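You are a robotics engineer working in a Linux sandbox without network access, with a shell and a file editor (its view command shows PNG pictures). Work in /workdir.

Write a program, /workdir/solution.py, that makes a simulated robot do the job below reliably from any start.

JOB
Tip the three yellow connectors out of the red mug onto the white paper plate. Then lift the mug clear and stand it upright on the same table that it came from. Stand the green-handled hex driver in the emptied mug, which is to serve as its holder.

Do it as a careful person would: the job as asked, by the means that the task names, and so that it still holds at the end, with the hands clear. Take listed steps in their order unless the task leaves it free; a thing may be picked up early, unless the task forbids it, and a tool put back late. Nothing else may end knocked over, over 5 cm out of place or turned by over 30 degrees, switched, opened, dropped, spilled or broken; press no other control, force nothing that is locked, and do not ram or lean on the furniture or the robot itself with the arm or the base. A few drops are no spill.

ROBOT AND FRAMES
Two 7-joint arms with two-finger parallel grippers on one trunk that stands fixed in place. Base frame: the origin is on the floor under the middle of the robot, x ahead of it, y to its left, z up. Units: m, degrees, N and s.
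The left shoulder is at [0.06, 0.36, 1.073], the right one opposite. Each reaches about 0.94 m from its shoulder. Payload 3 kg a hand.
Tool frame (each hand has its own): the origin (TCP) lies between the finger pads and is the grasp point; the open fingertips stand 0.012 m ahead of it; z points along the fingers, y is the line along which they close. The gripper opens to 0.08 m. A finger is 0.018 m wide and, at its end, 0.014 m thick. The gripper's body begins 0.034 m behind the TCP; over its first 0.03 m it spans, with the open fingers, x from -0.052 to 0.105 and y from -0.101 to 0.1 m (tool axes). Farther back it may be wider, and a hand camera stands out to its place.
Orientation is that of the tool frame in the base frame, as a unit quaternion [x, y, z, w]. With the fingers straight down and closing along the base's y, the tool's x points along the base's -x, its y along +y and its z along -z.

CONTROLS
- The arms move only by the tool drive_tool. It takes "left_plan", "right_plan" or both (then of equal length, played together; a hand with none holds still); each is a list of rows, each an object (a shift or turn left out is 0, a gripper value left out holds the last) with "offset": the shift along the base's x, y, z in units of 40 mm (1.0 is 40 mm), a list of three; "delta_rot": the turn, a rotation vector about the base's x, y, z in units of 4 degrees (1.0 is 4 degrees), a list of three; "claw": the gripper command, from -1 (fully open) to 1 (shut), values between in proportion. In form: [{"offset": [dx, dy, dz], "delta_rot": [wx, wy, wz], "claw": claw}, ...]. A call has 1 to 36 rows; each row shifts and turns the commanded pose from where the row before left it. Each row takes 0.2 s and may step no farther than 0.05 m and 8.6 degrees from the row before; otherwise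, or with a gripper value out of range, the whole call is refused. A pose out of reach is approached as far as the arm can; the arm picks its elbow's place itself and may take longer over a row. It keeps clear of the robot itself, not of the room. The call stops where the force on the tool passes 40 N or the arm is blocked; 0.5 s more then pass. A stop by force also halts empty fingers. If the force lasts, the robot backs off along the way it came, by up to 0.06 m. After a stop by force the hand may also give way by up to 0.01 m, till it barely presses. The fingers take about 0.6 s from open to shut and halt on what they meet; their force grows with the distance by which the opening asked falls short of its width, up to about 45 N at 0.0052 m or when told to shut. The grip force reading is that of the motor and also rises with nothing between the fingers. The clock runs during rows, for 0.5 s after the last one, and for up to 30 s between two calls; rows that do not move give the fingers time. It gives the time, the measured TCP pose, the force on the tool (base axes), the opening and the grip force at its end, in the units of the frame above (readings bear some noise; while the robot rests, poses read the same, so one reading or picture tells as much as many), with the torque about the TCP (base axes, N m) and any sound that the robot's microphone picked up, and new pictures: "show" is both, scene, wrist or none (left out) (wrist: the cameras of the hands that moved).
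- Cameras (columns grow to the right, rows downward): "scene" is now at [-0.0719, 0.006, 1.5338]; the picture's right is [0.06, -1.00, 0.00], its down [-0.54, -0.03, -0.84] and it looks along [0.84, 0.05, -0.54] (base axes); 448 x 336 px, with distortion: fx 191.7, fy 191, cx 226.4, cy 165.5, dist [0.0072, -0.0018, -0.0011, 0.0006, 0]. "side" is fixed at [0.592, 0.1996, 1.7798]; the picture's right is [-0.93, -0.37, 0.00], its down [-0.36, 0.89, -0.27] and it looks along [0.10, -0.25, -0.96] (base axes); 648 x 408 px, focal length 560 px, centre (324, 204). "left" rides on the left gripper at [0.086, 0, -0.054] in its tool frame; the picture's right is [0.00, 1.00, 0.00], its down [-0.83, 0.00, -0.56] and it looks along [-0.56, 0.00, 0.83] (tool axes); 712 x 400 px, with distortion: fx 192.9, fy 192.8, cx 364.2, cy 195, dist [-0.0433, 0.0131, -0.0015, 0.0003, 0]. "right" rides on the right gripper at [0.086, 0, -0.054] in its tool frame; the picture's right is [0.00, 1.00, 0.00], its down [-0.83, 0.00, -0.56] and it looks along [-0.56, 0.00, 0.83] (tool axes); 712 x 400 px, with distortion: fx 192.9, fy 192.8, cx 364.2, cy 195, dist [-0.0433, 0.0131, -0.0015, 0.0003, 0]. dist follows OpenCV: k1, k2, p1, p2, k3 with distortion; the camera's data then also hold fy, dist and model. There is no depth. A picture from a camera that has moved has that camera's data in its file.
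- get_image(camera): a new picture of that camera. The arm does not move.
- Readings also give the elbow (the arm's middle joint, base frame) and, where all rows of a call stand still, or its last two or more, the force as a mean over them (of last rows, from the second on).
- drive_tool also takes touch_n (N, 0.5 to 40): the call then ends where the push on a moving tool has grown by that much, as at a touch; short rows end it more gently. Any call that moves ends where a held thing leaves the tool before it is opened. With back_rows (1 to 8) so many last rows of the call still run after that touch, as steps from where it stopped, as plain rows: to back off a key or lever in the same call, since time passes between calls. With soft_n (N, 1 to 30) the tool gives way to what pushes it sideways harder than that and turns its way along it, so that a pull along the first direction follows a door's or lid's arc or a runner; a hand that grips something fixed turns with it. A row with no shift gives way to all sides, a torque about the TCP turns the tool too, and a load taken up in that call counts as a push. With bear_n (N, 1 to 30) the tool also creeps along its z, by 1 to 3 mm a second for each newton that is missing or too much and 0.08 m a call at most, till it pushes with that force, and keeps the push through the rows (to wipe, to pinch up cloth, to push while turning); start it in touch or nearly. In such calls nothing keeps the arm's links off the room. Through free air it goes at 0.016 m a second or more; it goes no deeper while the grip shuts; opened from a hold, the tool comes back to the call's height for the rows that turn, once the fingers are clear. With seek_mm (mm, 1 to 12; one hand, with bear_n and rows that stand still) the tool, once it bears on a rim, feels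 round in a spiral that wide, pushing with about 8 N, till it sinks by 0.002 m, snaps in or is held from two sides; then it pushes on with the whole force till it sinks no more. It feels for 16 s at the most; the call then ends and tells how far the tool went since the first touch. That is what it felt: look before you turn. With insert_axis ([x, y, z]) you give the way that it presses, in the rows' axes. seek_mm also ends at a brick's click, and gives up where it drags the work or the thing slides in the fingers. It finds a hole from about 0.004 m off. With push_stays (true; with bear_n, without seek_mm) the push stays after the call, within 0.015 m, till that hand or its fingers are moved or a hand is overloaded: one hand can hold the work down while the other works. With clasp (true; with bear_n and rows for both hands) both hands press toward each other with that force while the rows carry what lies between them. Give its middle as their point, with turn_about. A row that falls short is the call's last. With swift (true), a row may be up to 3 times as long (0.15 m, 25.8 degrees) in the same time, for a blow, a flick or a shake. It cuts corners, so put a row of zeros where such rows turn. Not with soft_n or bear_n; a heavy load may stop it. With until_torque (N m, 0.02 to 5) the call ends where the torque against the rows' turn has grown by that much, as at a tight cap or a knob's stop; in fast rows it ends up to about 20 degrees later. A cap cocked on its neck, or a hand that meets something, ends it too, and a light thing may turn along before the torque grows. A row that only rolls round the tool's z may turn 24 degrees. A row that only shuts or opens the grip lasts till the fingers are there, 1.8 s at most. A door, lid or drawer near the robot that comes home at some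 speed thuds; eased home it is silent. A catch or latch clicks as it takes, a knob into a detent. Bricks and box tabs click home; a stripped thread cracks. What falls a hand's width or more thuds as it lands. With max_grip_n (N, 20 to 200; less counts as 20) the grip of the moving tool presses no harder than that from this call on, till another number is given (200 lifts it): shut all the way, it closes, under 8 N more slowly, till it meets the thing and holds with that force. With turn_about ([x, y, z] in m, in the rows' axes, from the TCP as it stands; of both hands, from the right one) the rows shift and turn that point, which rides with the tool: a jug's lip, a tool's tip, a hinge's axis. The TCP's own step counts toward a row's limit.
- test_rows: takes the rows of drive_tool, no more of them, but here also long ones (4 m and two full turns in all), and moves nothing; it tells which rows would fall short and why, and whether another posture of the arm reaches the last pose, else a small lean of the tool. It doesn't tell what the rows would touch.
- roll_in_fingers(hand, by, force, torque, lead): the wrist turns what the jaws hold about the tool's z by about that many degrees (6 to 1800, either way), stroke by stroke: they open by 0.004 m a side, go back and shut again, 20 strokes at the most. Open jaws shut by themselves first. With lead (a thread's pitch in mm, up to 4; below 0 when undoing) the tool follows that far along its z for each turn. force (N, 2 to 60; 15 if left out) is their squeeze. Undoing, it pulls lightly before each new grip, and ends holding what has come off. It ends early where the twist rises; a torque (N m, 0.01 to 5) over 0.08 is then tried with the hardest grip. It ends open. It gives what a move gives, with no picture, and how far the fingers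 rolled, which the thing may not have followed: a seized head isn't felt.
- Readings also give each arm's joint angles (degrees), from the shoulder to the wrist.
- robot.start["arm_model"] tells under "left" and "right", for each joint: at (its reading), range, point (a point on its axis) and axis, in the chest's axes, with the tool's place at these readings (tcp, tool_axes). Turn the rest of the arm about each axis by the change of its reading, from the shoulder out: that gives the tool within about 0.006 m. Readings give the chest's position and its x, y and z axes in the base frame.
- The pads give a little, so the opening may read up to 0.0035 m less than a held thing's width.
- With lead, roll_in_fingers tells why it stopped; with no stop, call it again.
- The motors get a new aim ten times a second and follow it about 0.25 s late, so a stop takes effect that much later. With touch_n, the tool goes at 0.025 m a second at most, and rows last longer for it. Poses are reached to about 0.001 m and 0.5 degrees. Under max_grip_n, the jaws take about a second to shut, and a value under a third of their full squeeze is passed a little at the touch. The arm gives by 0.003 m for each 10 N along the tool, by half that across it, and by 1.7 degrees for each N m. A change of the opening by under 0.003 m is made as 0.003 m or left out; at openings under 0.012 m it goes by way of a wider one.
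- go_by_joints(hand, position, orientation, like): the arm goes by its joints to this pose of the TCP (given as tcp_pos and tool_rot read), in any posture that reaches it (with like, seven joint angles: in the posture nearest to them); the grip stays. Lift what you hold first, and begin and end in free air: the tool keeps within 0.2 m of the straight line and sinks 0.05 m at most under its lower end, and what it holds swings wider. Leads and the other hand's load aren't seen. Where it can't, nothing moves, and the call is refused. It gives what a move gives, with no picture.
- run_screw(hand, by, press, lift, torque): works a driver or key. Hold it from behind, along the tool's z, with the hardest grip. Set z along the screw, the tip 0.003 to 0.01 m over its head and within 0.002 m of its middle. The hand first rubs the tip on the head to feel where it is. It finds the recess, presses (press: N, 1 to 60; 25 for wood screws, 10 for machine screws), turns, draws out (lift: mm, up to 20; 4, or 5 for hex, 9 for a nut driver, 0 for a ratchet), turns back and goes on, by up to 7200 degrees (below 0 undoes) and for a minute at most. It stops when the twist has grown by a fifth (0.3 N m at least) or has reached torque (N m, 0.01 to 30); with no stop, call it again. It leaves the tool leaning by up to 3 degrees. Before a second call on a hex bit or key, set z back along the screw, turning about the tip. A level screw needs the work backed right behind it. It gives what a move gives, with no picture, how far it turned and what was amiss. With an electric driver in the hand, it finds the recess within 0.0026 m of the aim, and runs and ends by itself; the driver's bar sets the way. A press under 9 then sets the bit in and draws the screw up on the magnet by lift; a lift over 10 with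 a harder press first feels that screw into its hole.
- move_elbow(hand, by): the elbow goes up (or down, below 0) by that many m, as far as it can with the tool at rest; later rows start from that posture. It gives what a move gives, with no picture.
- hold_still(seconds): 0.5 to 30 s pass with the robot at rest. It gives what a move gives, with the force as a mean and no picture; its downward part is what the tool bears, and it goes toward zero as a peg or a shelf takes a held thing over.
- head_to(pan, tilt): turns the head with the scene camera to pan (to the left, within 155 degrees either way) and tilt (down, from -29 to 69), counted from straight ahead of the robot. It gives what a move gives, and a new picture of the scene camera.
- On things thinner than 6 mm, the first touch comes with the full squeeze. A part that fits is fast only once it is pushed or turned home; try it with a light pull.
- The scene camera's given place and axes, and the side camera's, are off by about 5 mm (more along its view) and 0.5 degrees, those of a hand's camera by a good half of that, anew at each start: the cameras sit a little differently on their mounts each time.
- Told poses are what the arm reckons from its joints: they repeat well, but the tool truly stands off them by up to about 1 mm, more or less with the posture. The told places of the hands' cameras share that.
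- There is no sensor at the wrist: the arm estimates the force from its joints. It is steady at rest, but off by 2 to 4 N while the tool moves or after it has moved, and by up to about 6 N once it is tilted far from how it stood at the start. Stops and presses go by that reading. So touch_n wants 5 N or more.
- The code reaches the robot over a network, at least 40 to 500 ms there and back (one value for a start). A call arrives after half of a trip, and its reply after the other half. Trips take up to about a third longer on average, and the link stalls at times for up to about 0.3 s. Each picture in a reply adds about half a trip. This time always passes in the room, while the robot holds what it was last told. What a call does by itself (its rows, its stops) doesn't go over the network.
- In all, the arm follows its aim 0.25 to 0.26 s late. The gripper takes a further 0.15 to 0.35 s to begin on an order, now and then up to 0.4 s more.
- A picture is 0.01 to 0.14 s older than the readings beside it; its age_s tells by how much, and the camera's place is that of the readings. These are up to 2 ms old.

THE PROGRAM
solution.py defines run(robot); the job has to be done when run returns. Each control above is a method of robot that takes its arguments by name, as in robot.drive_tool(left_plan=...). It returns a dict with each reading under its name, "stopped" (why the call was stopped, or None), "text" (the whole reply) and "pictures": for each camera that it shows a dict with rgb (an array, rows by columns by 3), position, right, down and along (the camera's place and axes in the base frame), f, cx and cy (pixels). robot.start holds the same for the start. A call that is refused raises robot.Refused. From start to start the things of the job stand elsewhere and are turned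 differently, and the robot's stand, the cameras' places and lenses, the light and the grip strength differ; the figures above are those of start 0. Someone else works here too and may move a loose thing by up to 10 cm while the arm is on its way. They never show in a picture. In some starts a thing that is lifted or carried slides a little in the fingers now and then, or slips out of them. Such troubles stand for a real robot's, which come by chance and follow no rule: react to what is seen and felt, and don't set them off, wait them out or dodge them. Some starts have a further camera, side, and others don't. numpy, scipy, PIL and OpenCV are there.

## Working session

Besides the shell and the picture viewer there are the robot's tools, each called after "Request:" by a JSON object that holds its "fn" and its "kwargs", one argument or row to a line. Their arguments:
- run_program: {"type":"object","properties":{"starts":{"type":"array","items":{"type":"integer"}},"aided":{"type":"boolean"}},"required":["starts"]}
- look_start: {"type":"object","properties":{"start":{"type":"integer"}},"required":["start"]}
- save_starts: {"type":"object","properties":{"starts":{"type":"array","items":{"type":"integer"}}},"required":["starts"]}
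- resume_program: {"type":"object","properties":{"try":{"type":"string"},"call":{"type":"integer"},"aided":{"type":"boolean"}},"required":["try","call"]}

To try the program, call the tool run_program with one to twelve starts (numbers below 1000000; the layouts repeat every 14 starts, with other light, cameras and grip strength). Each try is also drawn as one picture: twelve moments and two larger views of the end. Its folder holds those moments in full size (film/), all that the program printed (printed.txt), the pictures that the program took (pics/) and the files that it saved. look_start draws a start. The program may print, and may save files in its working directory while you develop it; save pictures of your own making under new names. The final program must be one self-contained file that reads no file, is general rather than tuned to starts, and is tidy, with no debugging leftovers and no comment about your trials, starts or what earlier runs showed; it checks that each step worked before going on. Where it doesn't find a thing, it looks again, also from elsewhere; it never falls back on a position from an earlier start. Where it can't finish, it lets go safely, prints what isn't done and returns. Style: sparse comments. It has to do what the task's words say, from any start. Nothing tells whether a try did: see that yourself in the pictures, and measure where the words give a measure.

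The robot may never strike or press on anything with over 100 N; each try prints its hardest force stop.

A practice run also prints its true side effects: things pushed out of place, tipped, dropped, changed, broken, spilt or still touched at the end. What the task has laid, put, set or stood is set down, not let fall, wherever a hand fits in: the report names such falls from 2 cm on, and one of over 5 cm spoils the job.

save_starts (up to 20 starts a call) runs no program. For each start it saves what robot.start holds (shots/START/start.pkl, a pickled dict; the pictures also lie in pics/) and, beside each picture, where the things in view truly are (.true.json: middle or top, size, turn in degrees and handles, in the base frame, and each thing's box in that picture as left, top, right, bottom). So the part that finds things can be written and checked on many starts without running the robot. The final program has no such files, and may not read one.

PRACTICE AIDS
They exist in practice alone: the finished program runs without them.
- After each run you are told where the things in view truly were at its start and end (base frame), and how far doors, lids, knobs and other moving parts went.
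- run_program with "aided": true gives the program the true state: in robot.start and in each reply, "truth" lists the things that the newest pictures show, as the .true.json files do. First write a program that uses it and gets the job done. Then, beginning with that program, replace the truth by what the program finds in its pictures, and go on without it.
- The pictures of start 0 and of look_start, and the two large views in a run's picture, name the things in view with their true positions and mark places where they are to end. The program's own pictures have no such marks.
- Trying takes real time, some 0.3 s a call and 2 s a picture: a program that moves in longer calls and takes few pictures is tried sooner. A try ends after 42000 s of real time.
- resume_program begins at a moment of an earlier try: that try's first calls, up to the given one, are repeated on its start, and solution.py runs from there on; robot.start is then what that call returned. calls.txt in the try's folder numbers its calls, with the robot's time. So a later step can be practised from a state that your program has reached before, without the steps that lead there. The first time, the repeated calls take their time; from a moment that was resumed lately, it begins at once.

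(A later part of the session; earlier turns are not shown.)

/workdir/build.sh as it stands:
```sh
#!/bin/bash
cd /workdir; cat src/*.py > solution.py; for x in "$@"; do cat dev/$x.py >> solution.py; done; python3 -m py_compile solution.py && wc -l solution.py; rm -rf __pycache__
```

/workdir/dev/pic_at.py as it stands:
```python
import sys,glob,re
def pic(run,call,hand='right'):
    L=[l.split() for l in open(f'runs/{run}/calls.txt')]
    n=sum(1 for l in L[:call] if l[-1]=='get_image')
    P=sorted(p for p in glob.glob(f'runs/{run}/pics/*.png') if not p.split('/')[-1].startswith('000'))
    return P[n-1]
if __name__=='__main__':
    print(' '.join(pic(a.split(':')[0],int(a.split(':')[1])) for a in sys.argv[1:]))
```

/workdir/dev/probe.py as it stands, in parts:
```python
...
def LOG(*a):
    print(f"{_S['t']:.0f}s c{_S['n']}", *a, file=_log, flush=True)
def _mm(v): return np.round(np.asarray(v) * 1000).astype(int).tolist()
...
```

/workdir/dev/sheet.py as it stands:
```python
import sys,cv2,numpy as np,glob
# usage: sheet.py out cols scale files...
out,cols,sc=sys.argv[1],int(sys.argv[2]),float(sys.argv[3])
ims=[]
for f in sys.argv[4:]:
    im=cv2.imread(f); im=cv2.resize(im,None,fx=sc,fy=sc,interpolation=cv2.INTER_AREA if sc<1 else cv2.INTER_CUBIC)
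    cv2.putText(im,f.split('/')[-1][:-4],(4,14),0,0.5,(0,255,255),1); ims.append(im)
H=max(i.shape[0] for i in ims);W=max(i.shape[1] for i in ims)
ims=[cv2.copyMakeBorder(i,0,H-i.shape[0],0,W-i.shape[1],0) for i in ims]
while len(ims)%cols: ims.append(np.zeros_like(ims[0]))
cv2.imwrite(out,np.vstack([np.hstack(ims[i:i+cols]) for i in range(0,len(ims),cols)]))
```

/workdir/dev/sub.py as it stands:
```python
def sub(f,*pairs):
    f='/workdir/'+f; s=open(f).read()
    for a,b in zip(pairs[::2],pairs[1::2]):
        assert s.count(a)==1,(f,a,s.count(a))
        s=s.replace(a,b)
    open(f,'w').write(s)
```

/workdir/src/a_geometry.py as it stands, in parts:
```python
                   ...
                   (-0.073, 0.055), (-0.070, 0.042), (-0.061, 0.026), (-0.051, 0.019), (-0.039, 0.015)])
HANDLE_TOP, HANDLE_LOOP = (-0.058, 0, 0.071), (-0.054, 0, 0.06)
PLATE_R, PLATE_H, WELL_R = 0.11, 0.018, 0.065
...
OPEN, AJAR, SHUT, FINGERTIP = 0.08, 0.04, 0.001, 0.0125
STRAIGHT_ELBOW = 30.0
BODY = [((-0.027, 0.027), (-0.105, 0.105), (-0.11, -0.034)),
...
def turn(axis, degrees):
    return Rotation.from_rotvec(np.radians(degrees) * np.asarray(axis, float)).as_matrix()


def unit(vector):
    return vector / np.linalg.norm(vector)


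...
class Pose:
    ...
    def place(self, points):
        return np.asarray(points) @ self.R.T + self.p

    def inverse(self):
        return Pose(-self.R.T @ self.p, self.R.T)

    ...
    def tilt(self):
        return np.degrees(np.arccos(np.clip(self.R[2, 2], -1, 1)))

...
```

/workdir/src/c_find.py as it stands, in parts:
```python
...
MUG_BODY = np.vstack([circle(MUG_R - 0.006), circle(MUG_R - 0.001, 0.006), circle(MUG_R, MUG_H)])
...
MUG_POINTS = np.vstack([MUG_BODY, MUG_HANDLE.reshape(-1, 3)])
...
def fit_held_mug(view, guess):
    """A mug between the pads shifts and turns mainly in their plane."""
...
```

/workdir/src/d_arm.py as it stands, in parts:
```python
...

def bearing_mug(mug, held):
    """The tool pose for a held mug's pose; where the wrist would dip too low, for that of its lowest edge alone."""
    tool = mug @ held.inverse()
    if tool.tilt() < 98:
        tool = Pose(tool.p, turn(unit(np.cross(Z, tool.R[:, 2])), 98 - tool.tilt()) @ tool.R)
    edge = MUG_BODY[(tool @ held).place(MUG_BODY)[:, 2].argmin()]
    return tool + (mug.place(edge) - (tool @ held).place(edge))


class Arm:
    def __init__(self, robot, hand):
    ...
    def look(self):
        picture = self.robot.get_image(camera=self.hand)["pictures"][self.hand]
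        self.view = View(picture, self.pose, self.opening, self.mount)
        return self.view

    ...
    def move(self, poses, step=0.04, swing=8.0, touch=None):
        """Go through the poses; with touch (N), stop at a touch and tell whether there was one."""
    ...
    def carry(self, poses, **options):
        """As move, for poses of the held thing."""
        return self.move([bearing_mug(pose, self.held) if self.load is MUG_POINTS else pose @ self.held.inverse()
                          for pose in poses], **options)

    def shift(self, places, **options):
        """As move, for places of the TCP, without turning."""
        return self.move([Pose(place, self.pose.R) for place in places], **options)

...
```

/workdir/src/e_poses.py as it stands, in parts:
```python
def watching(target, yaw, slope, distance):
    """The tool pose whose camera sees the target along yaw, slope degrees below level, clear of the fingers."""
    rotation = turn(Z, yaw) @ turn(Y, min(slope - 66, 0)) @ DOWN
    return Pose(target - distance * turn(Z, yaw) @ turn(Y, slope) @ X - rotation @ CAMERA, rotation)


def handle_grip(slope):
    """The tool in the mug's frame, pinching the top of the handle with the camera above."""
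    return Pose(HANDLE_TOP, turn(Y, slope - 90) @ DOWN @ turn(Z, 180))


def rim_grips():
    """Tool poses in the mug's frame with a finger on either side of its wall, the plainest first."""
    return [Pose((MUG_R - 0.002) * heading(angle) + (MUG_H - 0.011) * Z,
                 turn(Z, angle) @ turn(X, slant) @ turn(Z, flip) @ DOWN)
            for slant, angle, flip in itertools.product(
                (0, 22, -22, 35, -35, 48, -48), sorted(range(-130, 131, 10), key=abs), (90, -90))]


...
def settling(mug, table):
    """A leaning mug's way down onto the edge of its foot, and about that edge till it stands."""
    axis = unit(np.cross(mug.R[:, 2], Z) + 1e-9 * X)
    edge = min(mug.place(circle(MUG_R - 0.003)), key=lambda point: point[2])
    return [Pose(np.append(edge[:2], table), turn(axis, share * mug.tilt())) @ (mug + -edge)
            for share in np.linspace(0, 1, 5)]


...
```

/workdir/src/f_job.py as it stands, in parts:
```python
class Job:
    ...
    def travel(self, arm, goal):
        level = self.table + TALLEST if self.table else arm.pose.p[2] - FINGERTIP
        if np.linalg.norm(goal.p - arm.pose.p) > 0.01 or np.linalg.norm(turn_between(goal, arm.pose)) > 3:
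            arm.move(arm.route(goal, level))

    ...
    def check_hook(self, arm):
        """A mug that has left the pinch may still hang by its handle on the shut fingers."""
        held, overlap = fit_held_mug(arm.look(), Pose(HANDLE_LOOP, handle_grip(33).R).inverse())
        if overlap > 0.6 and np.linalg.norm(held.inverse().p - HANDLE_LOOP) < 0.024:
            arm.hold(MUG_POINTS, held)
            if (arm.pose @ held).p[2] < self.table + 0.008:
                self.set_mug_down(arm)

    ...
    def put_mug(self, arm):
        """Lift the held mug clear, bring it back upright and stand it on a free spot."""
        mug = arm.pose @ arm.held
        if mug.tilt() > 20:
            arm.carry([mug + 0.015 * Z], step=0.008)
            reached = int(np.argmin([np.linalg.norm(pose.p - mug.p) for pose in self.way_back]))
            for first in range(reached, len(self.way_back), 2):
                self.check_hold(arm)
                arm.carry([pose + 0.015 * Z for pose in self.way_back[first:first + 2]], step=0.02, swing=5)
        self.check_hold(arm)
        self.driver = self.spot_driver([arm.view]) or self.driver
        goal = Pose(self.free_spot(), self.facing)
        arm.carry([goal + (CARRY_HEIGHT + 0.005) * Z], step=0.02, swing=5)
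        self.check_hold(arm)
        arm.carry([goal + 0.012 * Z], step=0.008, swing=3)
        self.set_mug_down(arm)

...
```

View /workdir/view/h.png

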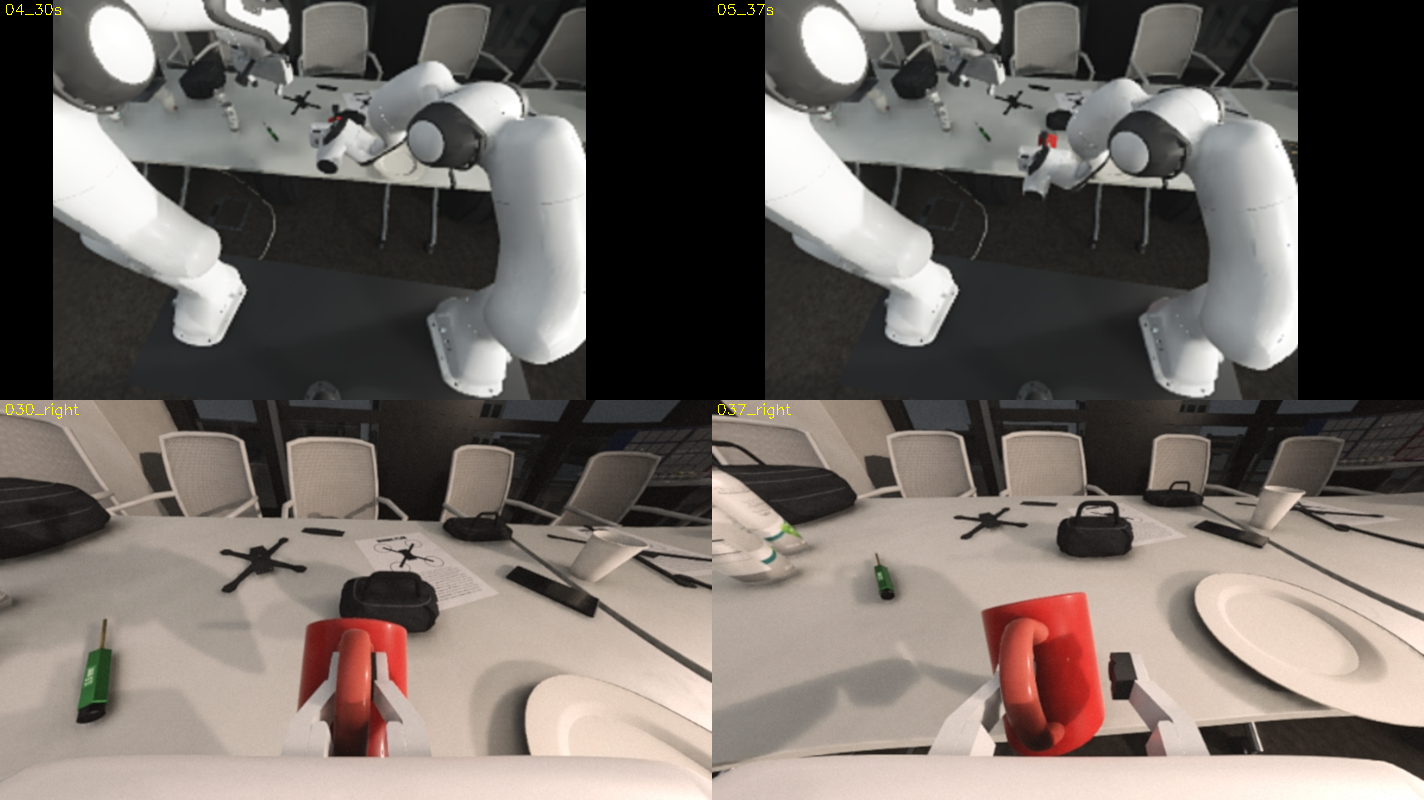

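```bash
cd /workdir; grep -n -A8 "def dipped" dev/src_v3/d_arm.py; grep -n "dipped" dev/src_v3/*.py; cat dev/sub.py; cat dev/t_swing3.py
```

```text
57:def dipped(tool):
58-    """The tool pose, turned down if need be, so that the wrist stays higher than the fingers."""
59-    lacking = 98 - tool.tilt()
60-    return Pose(tool.p, turn(unit(np.cross(Z, tool.R[:, 2])), lacking) @ tool.R) if lacking > 0 else tool
61-
62-
63-class Arm:
64-    def __init__(self, robot, hand):
65-        self.robot, self.hand = robot, hand
dev/src_v3/d_arm.py:57:def dipped(tool):
dev/src_v3/d_arm.py:118:        return self.move([dipped(tool) for tool in tools] if self.load is MUG_POINTS else tools, **options)
def sub(f,*pairs):
    f='/workdir/'+f; s=open(f).read()
    for a,b in zip(pairs[::2],pairs[1::2]):
        assert s.count(a)==1,(f,a,s.count(a))
        s=s.replace(a,b)
    open(f,'w').write(s)
import sys,time,re; sys.path.insert(0,'dev')
from data import *
g=src(); globals().update(g)
for f in sorted(glob.glob(f'runs/{sys.argv[1]}_start*/log.txt')):
    L=open(f).read()
    w=re.search(r'take_mug table \S+ w (\S+) force (\S+)',L)
    out=[]
    for l in L.split('\n'):
        if 'pour done' in l: break
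        m=re.search(r'fit_held_mug ov (\S+) tcp in mug (\[[^\]]*\]).*?tilt (\d+)',l)
        if m: t=eval(m.group(2)); out.append(f"{m.group(3)}({t[0]},{t[2]})")
    print(f[5:17],w and w.group(2),' '.join(out))
```

```bash
cd /workdir; python3 - <<'E'
import sys; sys.path.insert(0,'dev')
from sub import sub
sub('src/d_arm.py',
'''def bearing_mug(mug, held):
    """The tool pose for a held mug's pose; where the wrist would dip too low, for that of its lowest edge alone."""
    tool = mug @ held.inverse()
    if tool.tilt() < 98:
        tool = Pose(tool.p, turn(unit(np.cross(Z, tool.R[:, 2])), 98 - tool.tilt()) @ tool.R)
    edge = MUG_BODY[(tool @ held).place(MUG_BODY)[:, 2].argmin()]
    return tool + (mug.place(edge) - (tool @ held).place(edge))


''','',
'''        return self.move([bearing_mug(pose, self.held) if self.load is MUG_POINTS else pose @ self.held.inverse()
                          for pose in poses], **options)
''','''        return self.move([self.bearing_mug(pose) if self.load is MUG_POINTS else pose @ self.held.inverse()
                          for pose in poses], **options)

    def bearing_mug(self, mug):
        """The tool pose for the mug's pose. If it hangs or sags far, the wrist stays up and only its low edge follows."""
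        tool = mug @ (LOOP_GRIP if self.width <= SHUT else self.held.inverse())
        if tool.tilt() < LEVEL_TOOL:
            tool = Pose(tool.p, turn(unit(np.cross(Z, tool.R[:, 2])), LEVEL_TOOL - tool.tilt()) @ tool.R)
        edge = MUG_BODY[(tool @ self.held).place(MUG_BODY)[:, 2].argmin()]
        return tool + (mug.place(edge) - (tool @ self.held).place(edge))
''')
sub('src/a_geometry.py','STRAIGHT_ELBOW = 30.0','STRAIGHT_ELBOW, LEVEL_TOOL = 30.0, 105.0',
 'HANDLE_TOP, HANDLE_LOOP = (-0.058, 0, 0.071), (-0.054, 0, 0.06)','HANDLE_TOP, HANDLE_LOOP = (-0.063, 0, 0.0715), (-0.054, 0, 0.06)')
sub('src/e_poses.py','''def rim_grips():''','''LOOP_GRIP = Pose(HANDLE_LOOP, handle_grip(33).R)


def rim_grips():''')
sub('src/f_job.py','fit_held_mug(arm.look(), Pose(HANDLE_LOOP, handle_grip(33).R).inverse())','fit_held_mug(arm.look(), LOOP_GRIP.inverse())',
'arm.carry([mug + 0.015 * Z], step=0.008)','arm.move([arm.pose + 0.015 * Z], step=0.008)')
E
./build.sh probe hook
```

```text
1405 solution.py
```

Request:
{"fn": "run_program", "kwargs": {
  "starts": [9,0,1,2]
}}

```text
start 9: the program ran to its end; ended at 86 s after 57 calls; force stops 0; side effects: paper plate tipped; tea mug tipped; connector on the floor; connector on the floor; connector on the floor; paper plate was pushed out of place; picture: runs/034_start9/film.png
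truly, at the start (base frame, m): mug middle [0.642, 0.07, 0.787], turned 180.0 degrees; paper plate middle [0.662, -0.206, 0.749], turned 4.0 degrees; power connector middle [0.646, 0.062, 0.751], turned 0.0 degrees; power connector middle [0.674, 0.062, 0.751], turned 0.0 degrees; power connector middle [0.66, 0.085, 0.751], turned 0.0 degrees; second window-side table top top [0.925, 0.413, 0.74], turned -88.0 degrees; hex driver middle [0.79, 0.397, 0.748], turned 42.0 degrees
truly, at the end (base frame, m): mug middle [0.485, 0.417, 0.031], turned 162.0 degrees; paper plate middle [0.62, -0.212, 0.749], turned 58.0 degrees; power connector middle [0.277, -0.256, 0.004], turned -25.0 degrees; power connector middle [0.256, 0.517, 0.004], turned -145.0 degrees; power connector middle [0.313, -0.314, 0.004], turned 22.0 degrees; second window-side table top top [0.925, 0.413, 0.74], turned -88.0 degrees; hex driver middle [0.79, 0.397, 0.748], turned 42.0 degrees; slim can middle [0.782, 0.566, 0.807], turned 55.0 degrees
Setback: emulated hook
Setback: the mug is not to be seen
Not done: emptying the mug and standing it down, and standing the driver in it.

start 0: the program ran to its end; ended at 98 s after 57 calls; force stops 0; side effects: tea mug tipped; tea mug is still touched; picture: runs/034_start0/film.png
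truly, at the start (base frame, m): mug middle [0.692, 0.07, 0.787], turned 180.0 degrees; paper plate middle [0.712, -0.14, 0.749], turned -76.0 degrees; power connector middle [0.696, 0.062, 0.751], turned 0.0 degrees; power connector middle [0.724, 0.062, 0.751], turned 0.0 degrees; power connector middle [0.71, 0.085, 0.751], turned 0.0 degrees; second window-side table top top [0.975, 0.413, 0.74], turned -88.0 degrees; hex driver middle [0.811, 0.21, 0.748], turned -59.0 degrees
truly, at the end (base frame, m): mug middle [0.608, -0.26, 1.029], turned 17.0 degrees; paper plate middle [0.712, -0.14, 0.749], turned -76.0 degrees; power connector middle [0.631, -0.24, 0.996], turned 157.0 degrees; power connector middle [0.627, -0.241, 0.98], turned 157.0 degrees; power connector middle [0.637, -0.256, 0.984], turned -92.0 degrees; second window-side table top top [0.975, 0.413, 0.74], turned -88.0 degrees; hex driver middle [0.811, 0.21, 0.748], turned -59.0 degrees; slim can middle [0.832, 0.566, 0.807], turned 55.0 degrees
Setback: emulated hook
Setback: the mug is not to be seen
Not done: emptying the mug and standing it down, and standing the driver in it.

start 1: the program ran to its end; ended at 95 s after 58 calls; force stops 0; side effects: tea mug tipped; tea mug is still touched; picture: runs/034_start1/film.png
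truly, at the start (base frame, m): mug middle [0.642, -0.03, 0.787], turned 180.0 degrees; paper plate middle [0.735, -0.366, 0.749], turned 95.0 degrees; power connector middle [0.646, -0.038, 0.751], turned 0.0 degrees; power connector middle [0.674, -0.038, 0.751], turned 0.0 degrees; power connector middle [0.66, -0.015, 0.751], turned 0.0 degrees; second window-side table top top [0.925, 0.313, 0.74], turned -88.0 degrees; hex driver middle [0.762, 0.095, 0.748], turned 143.0 degrees
truly, at the end (base frame, m): mug middle [0.612, -0.262, 1.025], turned 32.0 degrees; paper plate middle [0.735, -0.366, 0.749], turned 95.0 degrees; power connector middle [0.626, -0.239, 0.989], turned -179.0 degrees; power connector middle [0.621, -0.241, 0.974], turned -179.0 degrees; power connector middle [0.635, -0.254, 0.978], turned -104.0 degrees; second window-side table top top [0.925, 0.313, 0.74], turned -88.0 degrees; hex driver middle [0.762, 0.095, 0.748], turned 143.0 degrees; slim can middle [0.782, 0.466, 0.807], turned 55.0 degrees; slim can middle [0.876, 0.541, 0.807], turned 13.0 degrees
Setback: emulated hook
Setback: the mug is not to be seen
Not done: emptying the mug and standing it down, and standing the driver in it.

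start 2: the program ran to its end; ended at 86 s after 47 calls; force stops 0; side effects: tea mug tipped; tea mug is still touched; picture: runs/034_start2/film.png
truly, at the start (base frame, m): mug middle [0.642, 0.02, 0.787], turned 180.0 degrees; paper plate middle [0.676, -0.209, 0.749], turned 0.0 degrees; power connector middle [0.646, 0.012, 0.751], turned 0.0 degrees; power connector middle [0.674, 0.012, 0.751], turned 0.0 degrees; power connector middle [0.66, 0.035, 0.751], turned 0.0 degrees; second window-side table top top [0.925, 0.363, 0.74], turned -88.0 degrees; hex driver middle [0.818, 0.191, 0.748], turned 125.0 degrees
truly, at the end (base frame, m): mug middle [0.625, -0.34, 1.026], turned 49.0 degrees; paper plate middle [0.676, -0.209, 0.749], turned 0.0 degrees; power connector middle [0.635, -0.321, 0.987], turned -157.0 degrees; power connector middle [0.63, -0.326, 0.973], turned -157.0 degrees; power connector middle [0.645, -0.336, 0.977], turned -103.0 degrees; second window-side table top top [0.925, 0.363, 0.74], turned -88.0 degrees; hex driver middle [0.818, 0.191, 0.748], turned 125.0 degrees; slim can middle [0.782, 0.516, 0.807], turned 55.0 degrees
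Setback: emulated hook
Setback: the mug is not to be seen
Not done: emptying the mug and standing it down, and standing the driver in it.
```

```bash
cd /workdir; for s in 9 2 1 0; do echo "== $s"; cut -c1-200 runs/034_start$s/log.txt | sed -n '12,60p' | grep -v find_plate | grep -v spot_ | head -18; done; python3 dev/sheet.py view/h.png 2 1.0 $(for s in 9 0 1 2; do n=$(grep let_go runs/034_start$s/log.txt | head -1 | awk '{print $2}' | tr -d c); python3 dev/pic_at.py 034_start$s:$((n-4)) 034_start$s:$((n+1)); done)
```

```text
== 9
20s c17 HOOK the fingers missed the mug 0.0 stop at 1
22s c18 empty_mug SETBACK emulated hook
22s c19 fit_held_mug ov 0.88 tcp in mug [-57, -5, 63] [597, 73, 762] yaw -9 tilt 47 
22s c19 check_hook done 
24s c21 fit_held_mug ov 0.89 tcp in mug [-57, -14, 64] [589, 72, 776] yaw -23 tilt 52 
26s c23 fit_held_mug ov 0.91 tcp in mug [-57, -14, 65] [664, -40, 818] yaw -71 tilt 58 
26s c23 free_spot [0, 0, -1] 
29s c25 fit_held_mug ov 0.88 tcp in mug [-58, -15, 65] [678, 79, 806] yaw -26 tilt 54 
36s c27   STOP stopped in row 25 (right hand): the force on the tool changed by as much as was asked; the commanded
37s c28   STOP stopped in row 3 (right hand): the force on the tool changed by as much as was asked; the commanded 
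40s c30 let_go z 0.8345 [] 
40s c30 set_mug_down done 
40s c31 put_mug done 
47s c33 clear_hands done (1.3)
47s c35 refit_mug ov 0.00 [671, 90, 739] yaw -7 tilt 0 
47s c35 search_mug ov 0.08 [491, 409, 739] yaw 117 tilt 0 
47s c35 search_fallen_mug ov 0.00 [401, 498, 778] yaw -125 tilt 90 (2.0)
54s c39 refit_mug ov 0.00 [663, 84, 739] yaw -31 tilt 0 
== 2
23s c17 HOOK the fingers missed the mug 0.0 stop at 10
37s c19 empty_mug SETBACK emulated hook
37s c20 fit_held_mug ov 0.55 tcp in mug [-132, -4, 98] [678, -54, 996] yaw 93 tilt 172 (1.6)
37s c20 check_hook done (1.6)
46s c23 clear_hands done (1.7)
46s c25 refit_mug ov 0.00 [670, 20, 740] yaw 2 tilt 0 
46s c25 search_mug ov 0.04 [684, -306, 740] yaw -104 tilt 0 
46s c25 search_fallen_mug ov 0.35 [837, -310, 779] yaw -155 tilt 90 (3.2)
54s c29 refit_mug ov 0.00 [660, 19, 740] yaw 0 tilt 0 
58s c33 refit_mug ov 0.00 [674, 19, 740] yaw -15 tilt 0 
64s c37 refit_mug ov 0.00 [667, 21, 740] yaw 13 tilt 0 
64s c37 search_mug ov 0.16 [848, -267, 740] yaw 102 tilt 0 
64s c37 search_fallen_mug ov 0.30 [880, -314, 779] yaw 19 tilt 90 (2.5)
73s c41 refit_mug ov 0.00 [660, 19, 740] yaw 0 tilt 0 
79s c45 refit_mug ov 0.00 [660, 19, 740] yaw 0 tilt 0 
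79s c45 empty_mug SETBACK the mug is not to be seen
86s c47 clear_hands done 
86s c47 END
== 1
20s c17 HOOK the fingers missed the mug 0.0 stop at 7
30s c19 empty_mug SETBACK emulated hook
30s c20 fit_held_mug ov 0.92 tcp in mug [-61, -1, 57] [701, -197, 819] yaw -69 tilt 76 
30s c20 check_hook done 
31s c22 fit_held_mug ov 0.91 tcp in mug [-61, -1, 58] [700, -197, 834] yaw -73 tilt 77 
34s c24 fit_held_mug ov 0.90 tcp in mug [-56, -7, 63] [681, -153, 801] yaw -54 tilt 55 
34s c24 free_spot [0, 0, 1] 
37s c26 fit_held_mug ov 0.88 tcp in mug [-56, -16, 65] [673, -20, 807] yaw -13 tilt 52 
44s c28   STOP stopped in row 25 (right hand): the force on the tool changed by as much as was asked; the commanded
46s c29   STOP stopped in row 4 (right hand): the force on the tool changed by as much as was asked; the commanded 
49s c31 let_go z 0.8325 [] 
49s c31 set_mug_down done 
49s c32 put_mug done 
56s c34 clear_hands done (1.4)
56s c36 refit_mug ov 0.27 [722, -11, 740] yaw -3 tilt 0 
56s c36 search_mug ov 0.04 [651, -227, 740] yaw 166 tilt 0 
56s c36 search_fallen_mug ov 0.37 [771, -204, 779] yaw -171 tilt 90 (3.0)
63s c40 refit_mug ov 0.29 [703, -79, 740] yaw -32 tilt 0 
== 0
23s c17 HOOK the fingers missed the mug 0.0 stop at 4
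27s c18 empty_mug SETBACK emulated hook
27s c19 fit_held_mug ov 0.84 tcp in mug [-60, -2, 66] [658, 47, 759] yaw -34 tilt 46 
27s c19 check_hook done 
28s c21 fit_held_mug ov 0.90 tcp in mug [-58, -4, 63] [646, 57, 780] yaw -38 tilt 57 
32s c23 fit_held_mug ov 0.97 tcp in mug [-54, -4, 61] [703, 1, 833] yaw -54 tilt 74 
32s c23 free_spot [0, 0, 1] 
36s c25 fit_held_mug ov 0.90 tcp in mug [-56, -4, 60] [743, 71, 811] yaw -6 tilt 68 
45s c27   STOP stopped in row 34 (right hand): the force on the tool changed by as much as was asked; the commanded
46s c28   STOP stopped in row 4 (right hand): the force on the tool changed by as much as was asked; the commanded 
50s c30 let_go z 0.8290 [] 
50s c30 set_mug_down done 
50s c31 put_mug done 
57s c33 clear_hands done (1.3)
57s c35 refit_mug ov 0.00 [714, 66, 740] yaw -5 tilt 0 
57s c35 search_mug ov 0.00 [639, -231, 740] yaw 0 tilt 0 
57s c35 search_fallen_mug ov 0.00 [597, -235, 779] yaw -84 tilt 90 (1.9)
64s c39 refit_mug ov 0.00 [705, 70, 740] yaw -3 tilt 0 
```

View /workdir/view/h.png

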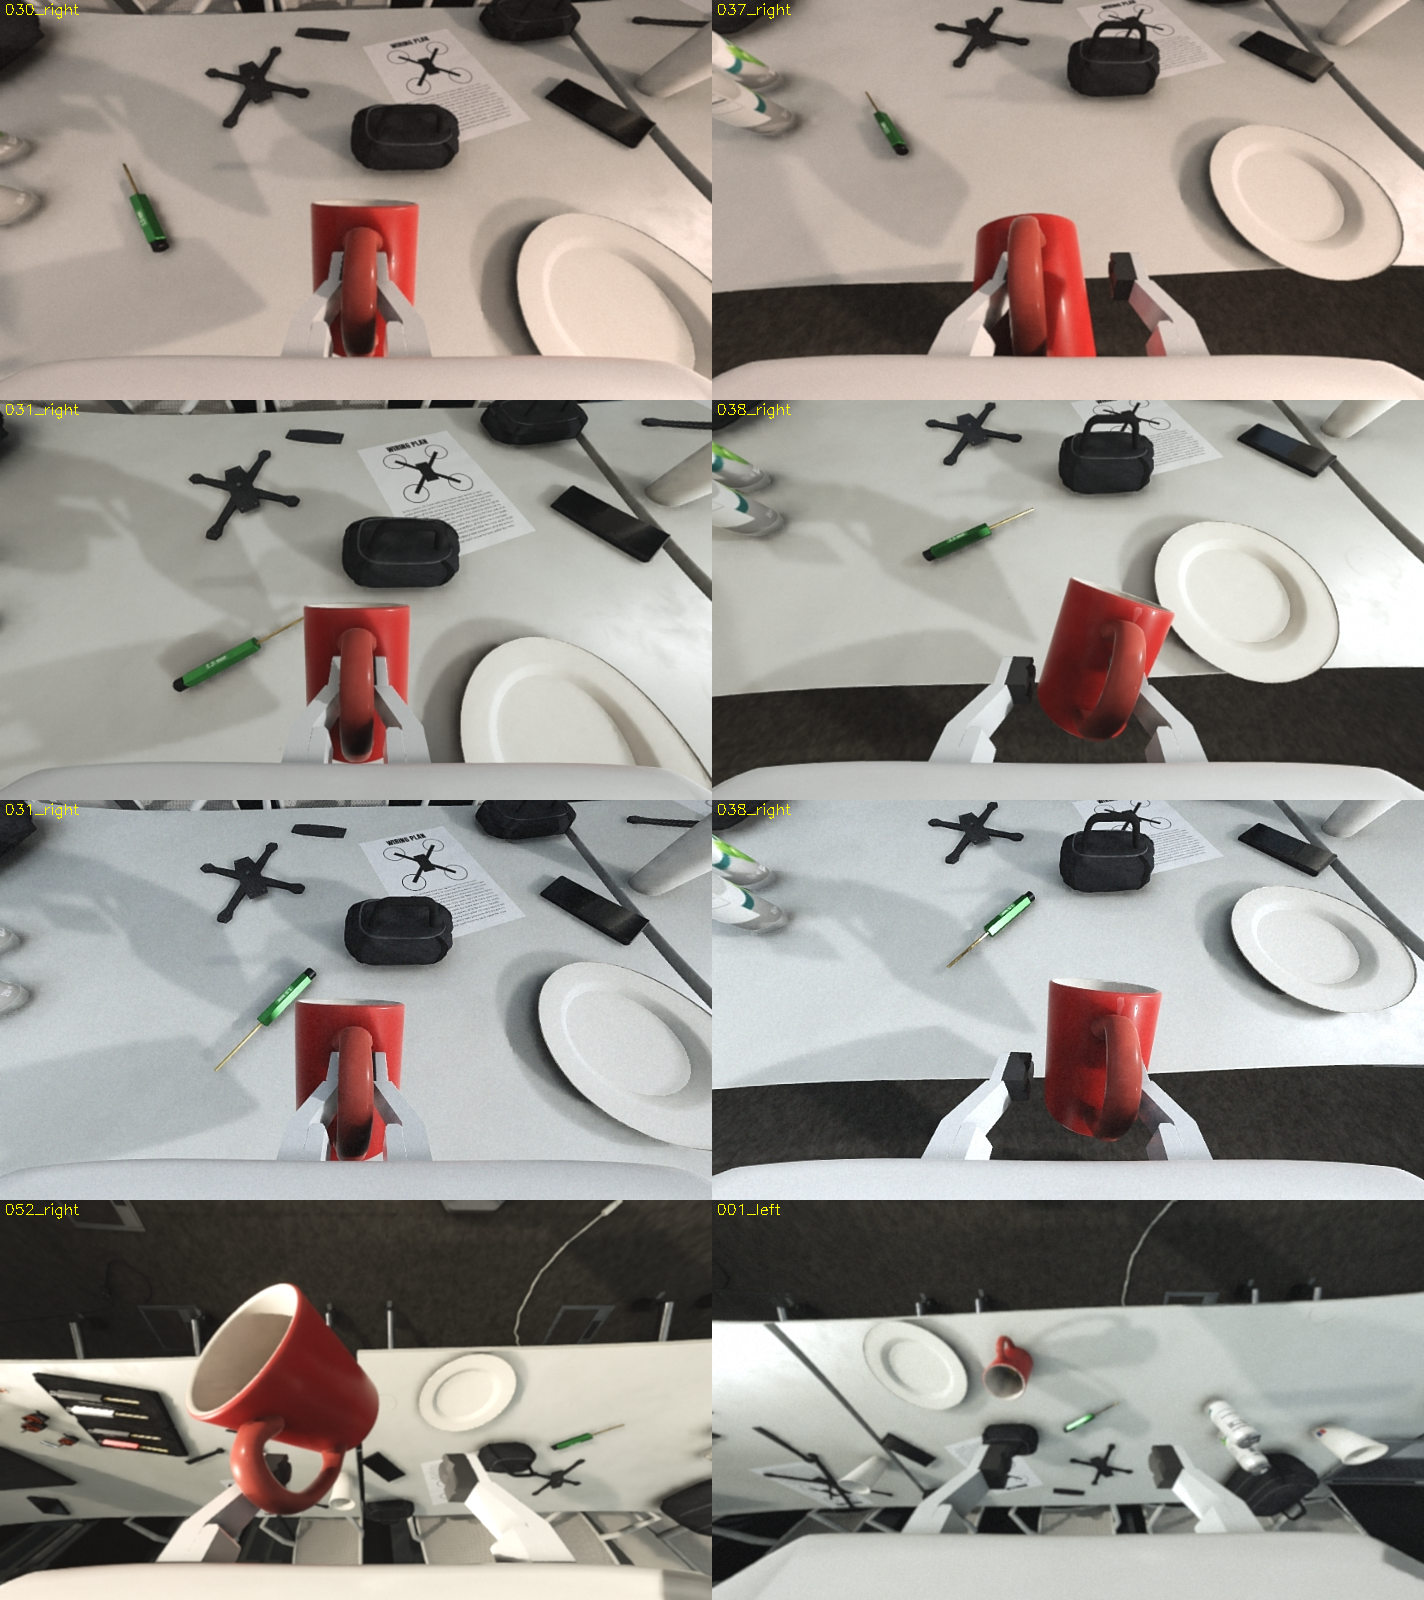

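```bash
cd /workdir; cat > dev/hookfilm.py <<'E'

def _film(s, arm):
    other = s.other(arm)
    s.travel(other, watching(arm.pose.p - 0.05 * Z - 0.04 * X, -90, 22, 0.24))
    mug, grasp = arm.pose @ arm.held, arm.held.inverse().p
    way = settling(mug, s.table)
    other.look()
    for pose in way:
        t = arm.shift([pose.place(grasp)], step=0.004, touch=15)
        other.look(); LOG('ARC', _mm(arm.pose.p), t)
        if t: break
    raise SystemExit
Job.set_mug_down = _film
_r2 = run
def run(robot):
    try: _r2(robot)
    except SystemExit: pass
E
./build.sh probe hook hookfilm
```

```text
1422 solution.py
```

Request:
{"fn": "run_program", "kwargs": {
  "starts": [9],
  "aided": true
}}

```text
start 9: the program ran to its end; ended at 45 s after 38 calls; force stops 0; side effects: tea mug is still touched; picture: runs/035_start9/film.png
truly, at the start (base frame, m): mug middle [0.642, 0.07, 0.787], turned 180.0 degrees; paper plate middle [0.662, -0.206, 0.749], turned 4.0 degrees; power connector middle [0.646, 0.062, 0.751], turned 0.0 degrees; power connector middle [0.674, 0.062, 0.751], turned 0.0 degrees; power connector middle [0.66, 0.085, 0.751], turned 0.0 degrees; second window-side table top top [0.925, 0.413, 0.74], turned -88.0 degrees; hex driver middle [0.79, 0.397, 0.748], turned 42.0 degrees
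truly, at the end (base frame, m): mug middle [0.641, 0.063, 0.788], turned 179.0 degrees; paper plate middle [0.662, -0.206, 0.749], turned 4.0 degrees; power connector middle [0.669, 0.058, 0.753], turned -10.0 degrees; power connector middle [0.685, 0.057, 0.754], turned -10.0 degrees; power connector middle [0.68, 0.074, 0.754], turned 12.0 degrees; second window-side table top top [0.925, 0.413, 0.74], turned -88.0 degrees; hex driver middle [0.79, 0.397, 0.748], turned 42.0 degrees; tool pouch middle [0.887, 0.023, 0.791], turned 90.0 degrees; slim can middle [0.782, 0.566, 0.807], turned 55.0 degrees; carbon frame middle [1.042, 0.292, 0.744], turned 30.0 degrees
Setback: emulated hook
```

```bash
cd /workdir; tail -16 runs/035_start9/log.txt | cut -c1-200; python3 dev/sheet.py view/h.png 2 1.0 $(ls runs/035_start9/pics/*left.png | tail -6)
```

```text
19s c16 refit_mug ov 0.80 [659, 71, 740] yaw 0 tilt 0 | err [-2, 1, 0] true yaw 180.0 tilt 0 
20s c17 take_mug SETBACK the fingers missed the mug
20s c17 HOOK the fingers missed the mug 0.0 stop at 1
22s c18 empty_mug SETBACK emulated hook
22s c19 fit_held_mug ov 0.83 tcp in mug [-51, 1, 65] [592, 73, 765] yaw -1 tilt 47 | err [11, -1, 2] true yaw 175.0 tilt 72 
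22s c19 check_hook done 
23s c21 fit_held_mug ov 0.92 tcp in mug [-55, 13, 62] [586, 73, 780] yaw 20 tilt 55 | err [3, -4, -2] true yaw 176.0 tilt 63 
26s c23 fit_held_mug ov 0.97 tcp in mug [-53, 13, 59] [646, -46, 828] yaw -16 tilt 69 | err [-5, -3, 0] true yaw 129.0 tilt 68 
26s c23 spot_driver None 
26s c23 free_spot [0, 0, 0] 
29s c25 fit_held_mug ov 0.92 tcp in mug [-53, 11, 59] [682, 66, 812] yaw 27 tilt 66 | err [1, -3, 1] true yaw 174.0 tilt 68 
36s c30 ARC [708, 59, 846] False
38s c32 ARC [678, 60, 847] False
40s c34 ARC [647, 62, 838] False
43s c36 ARC [619, 63, 821] False
45s c38 ARC [601, 65, 799] False
```

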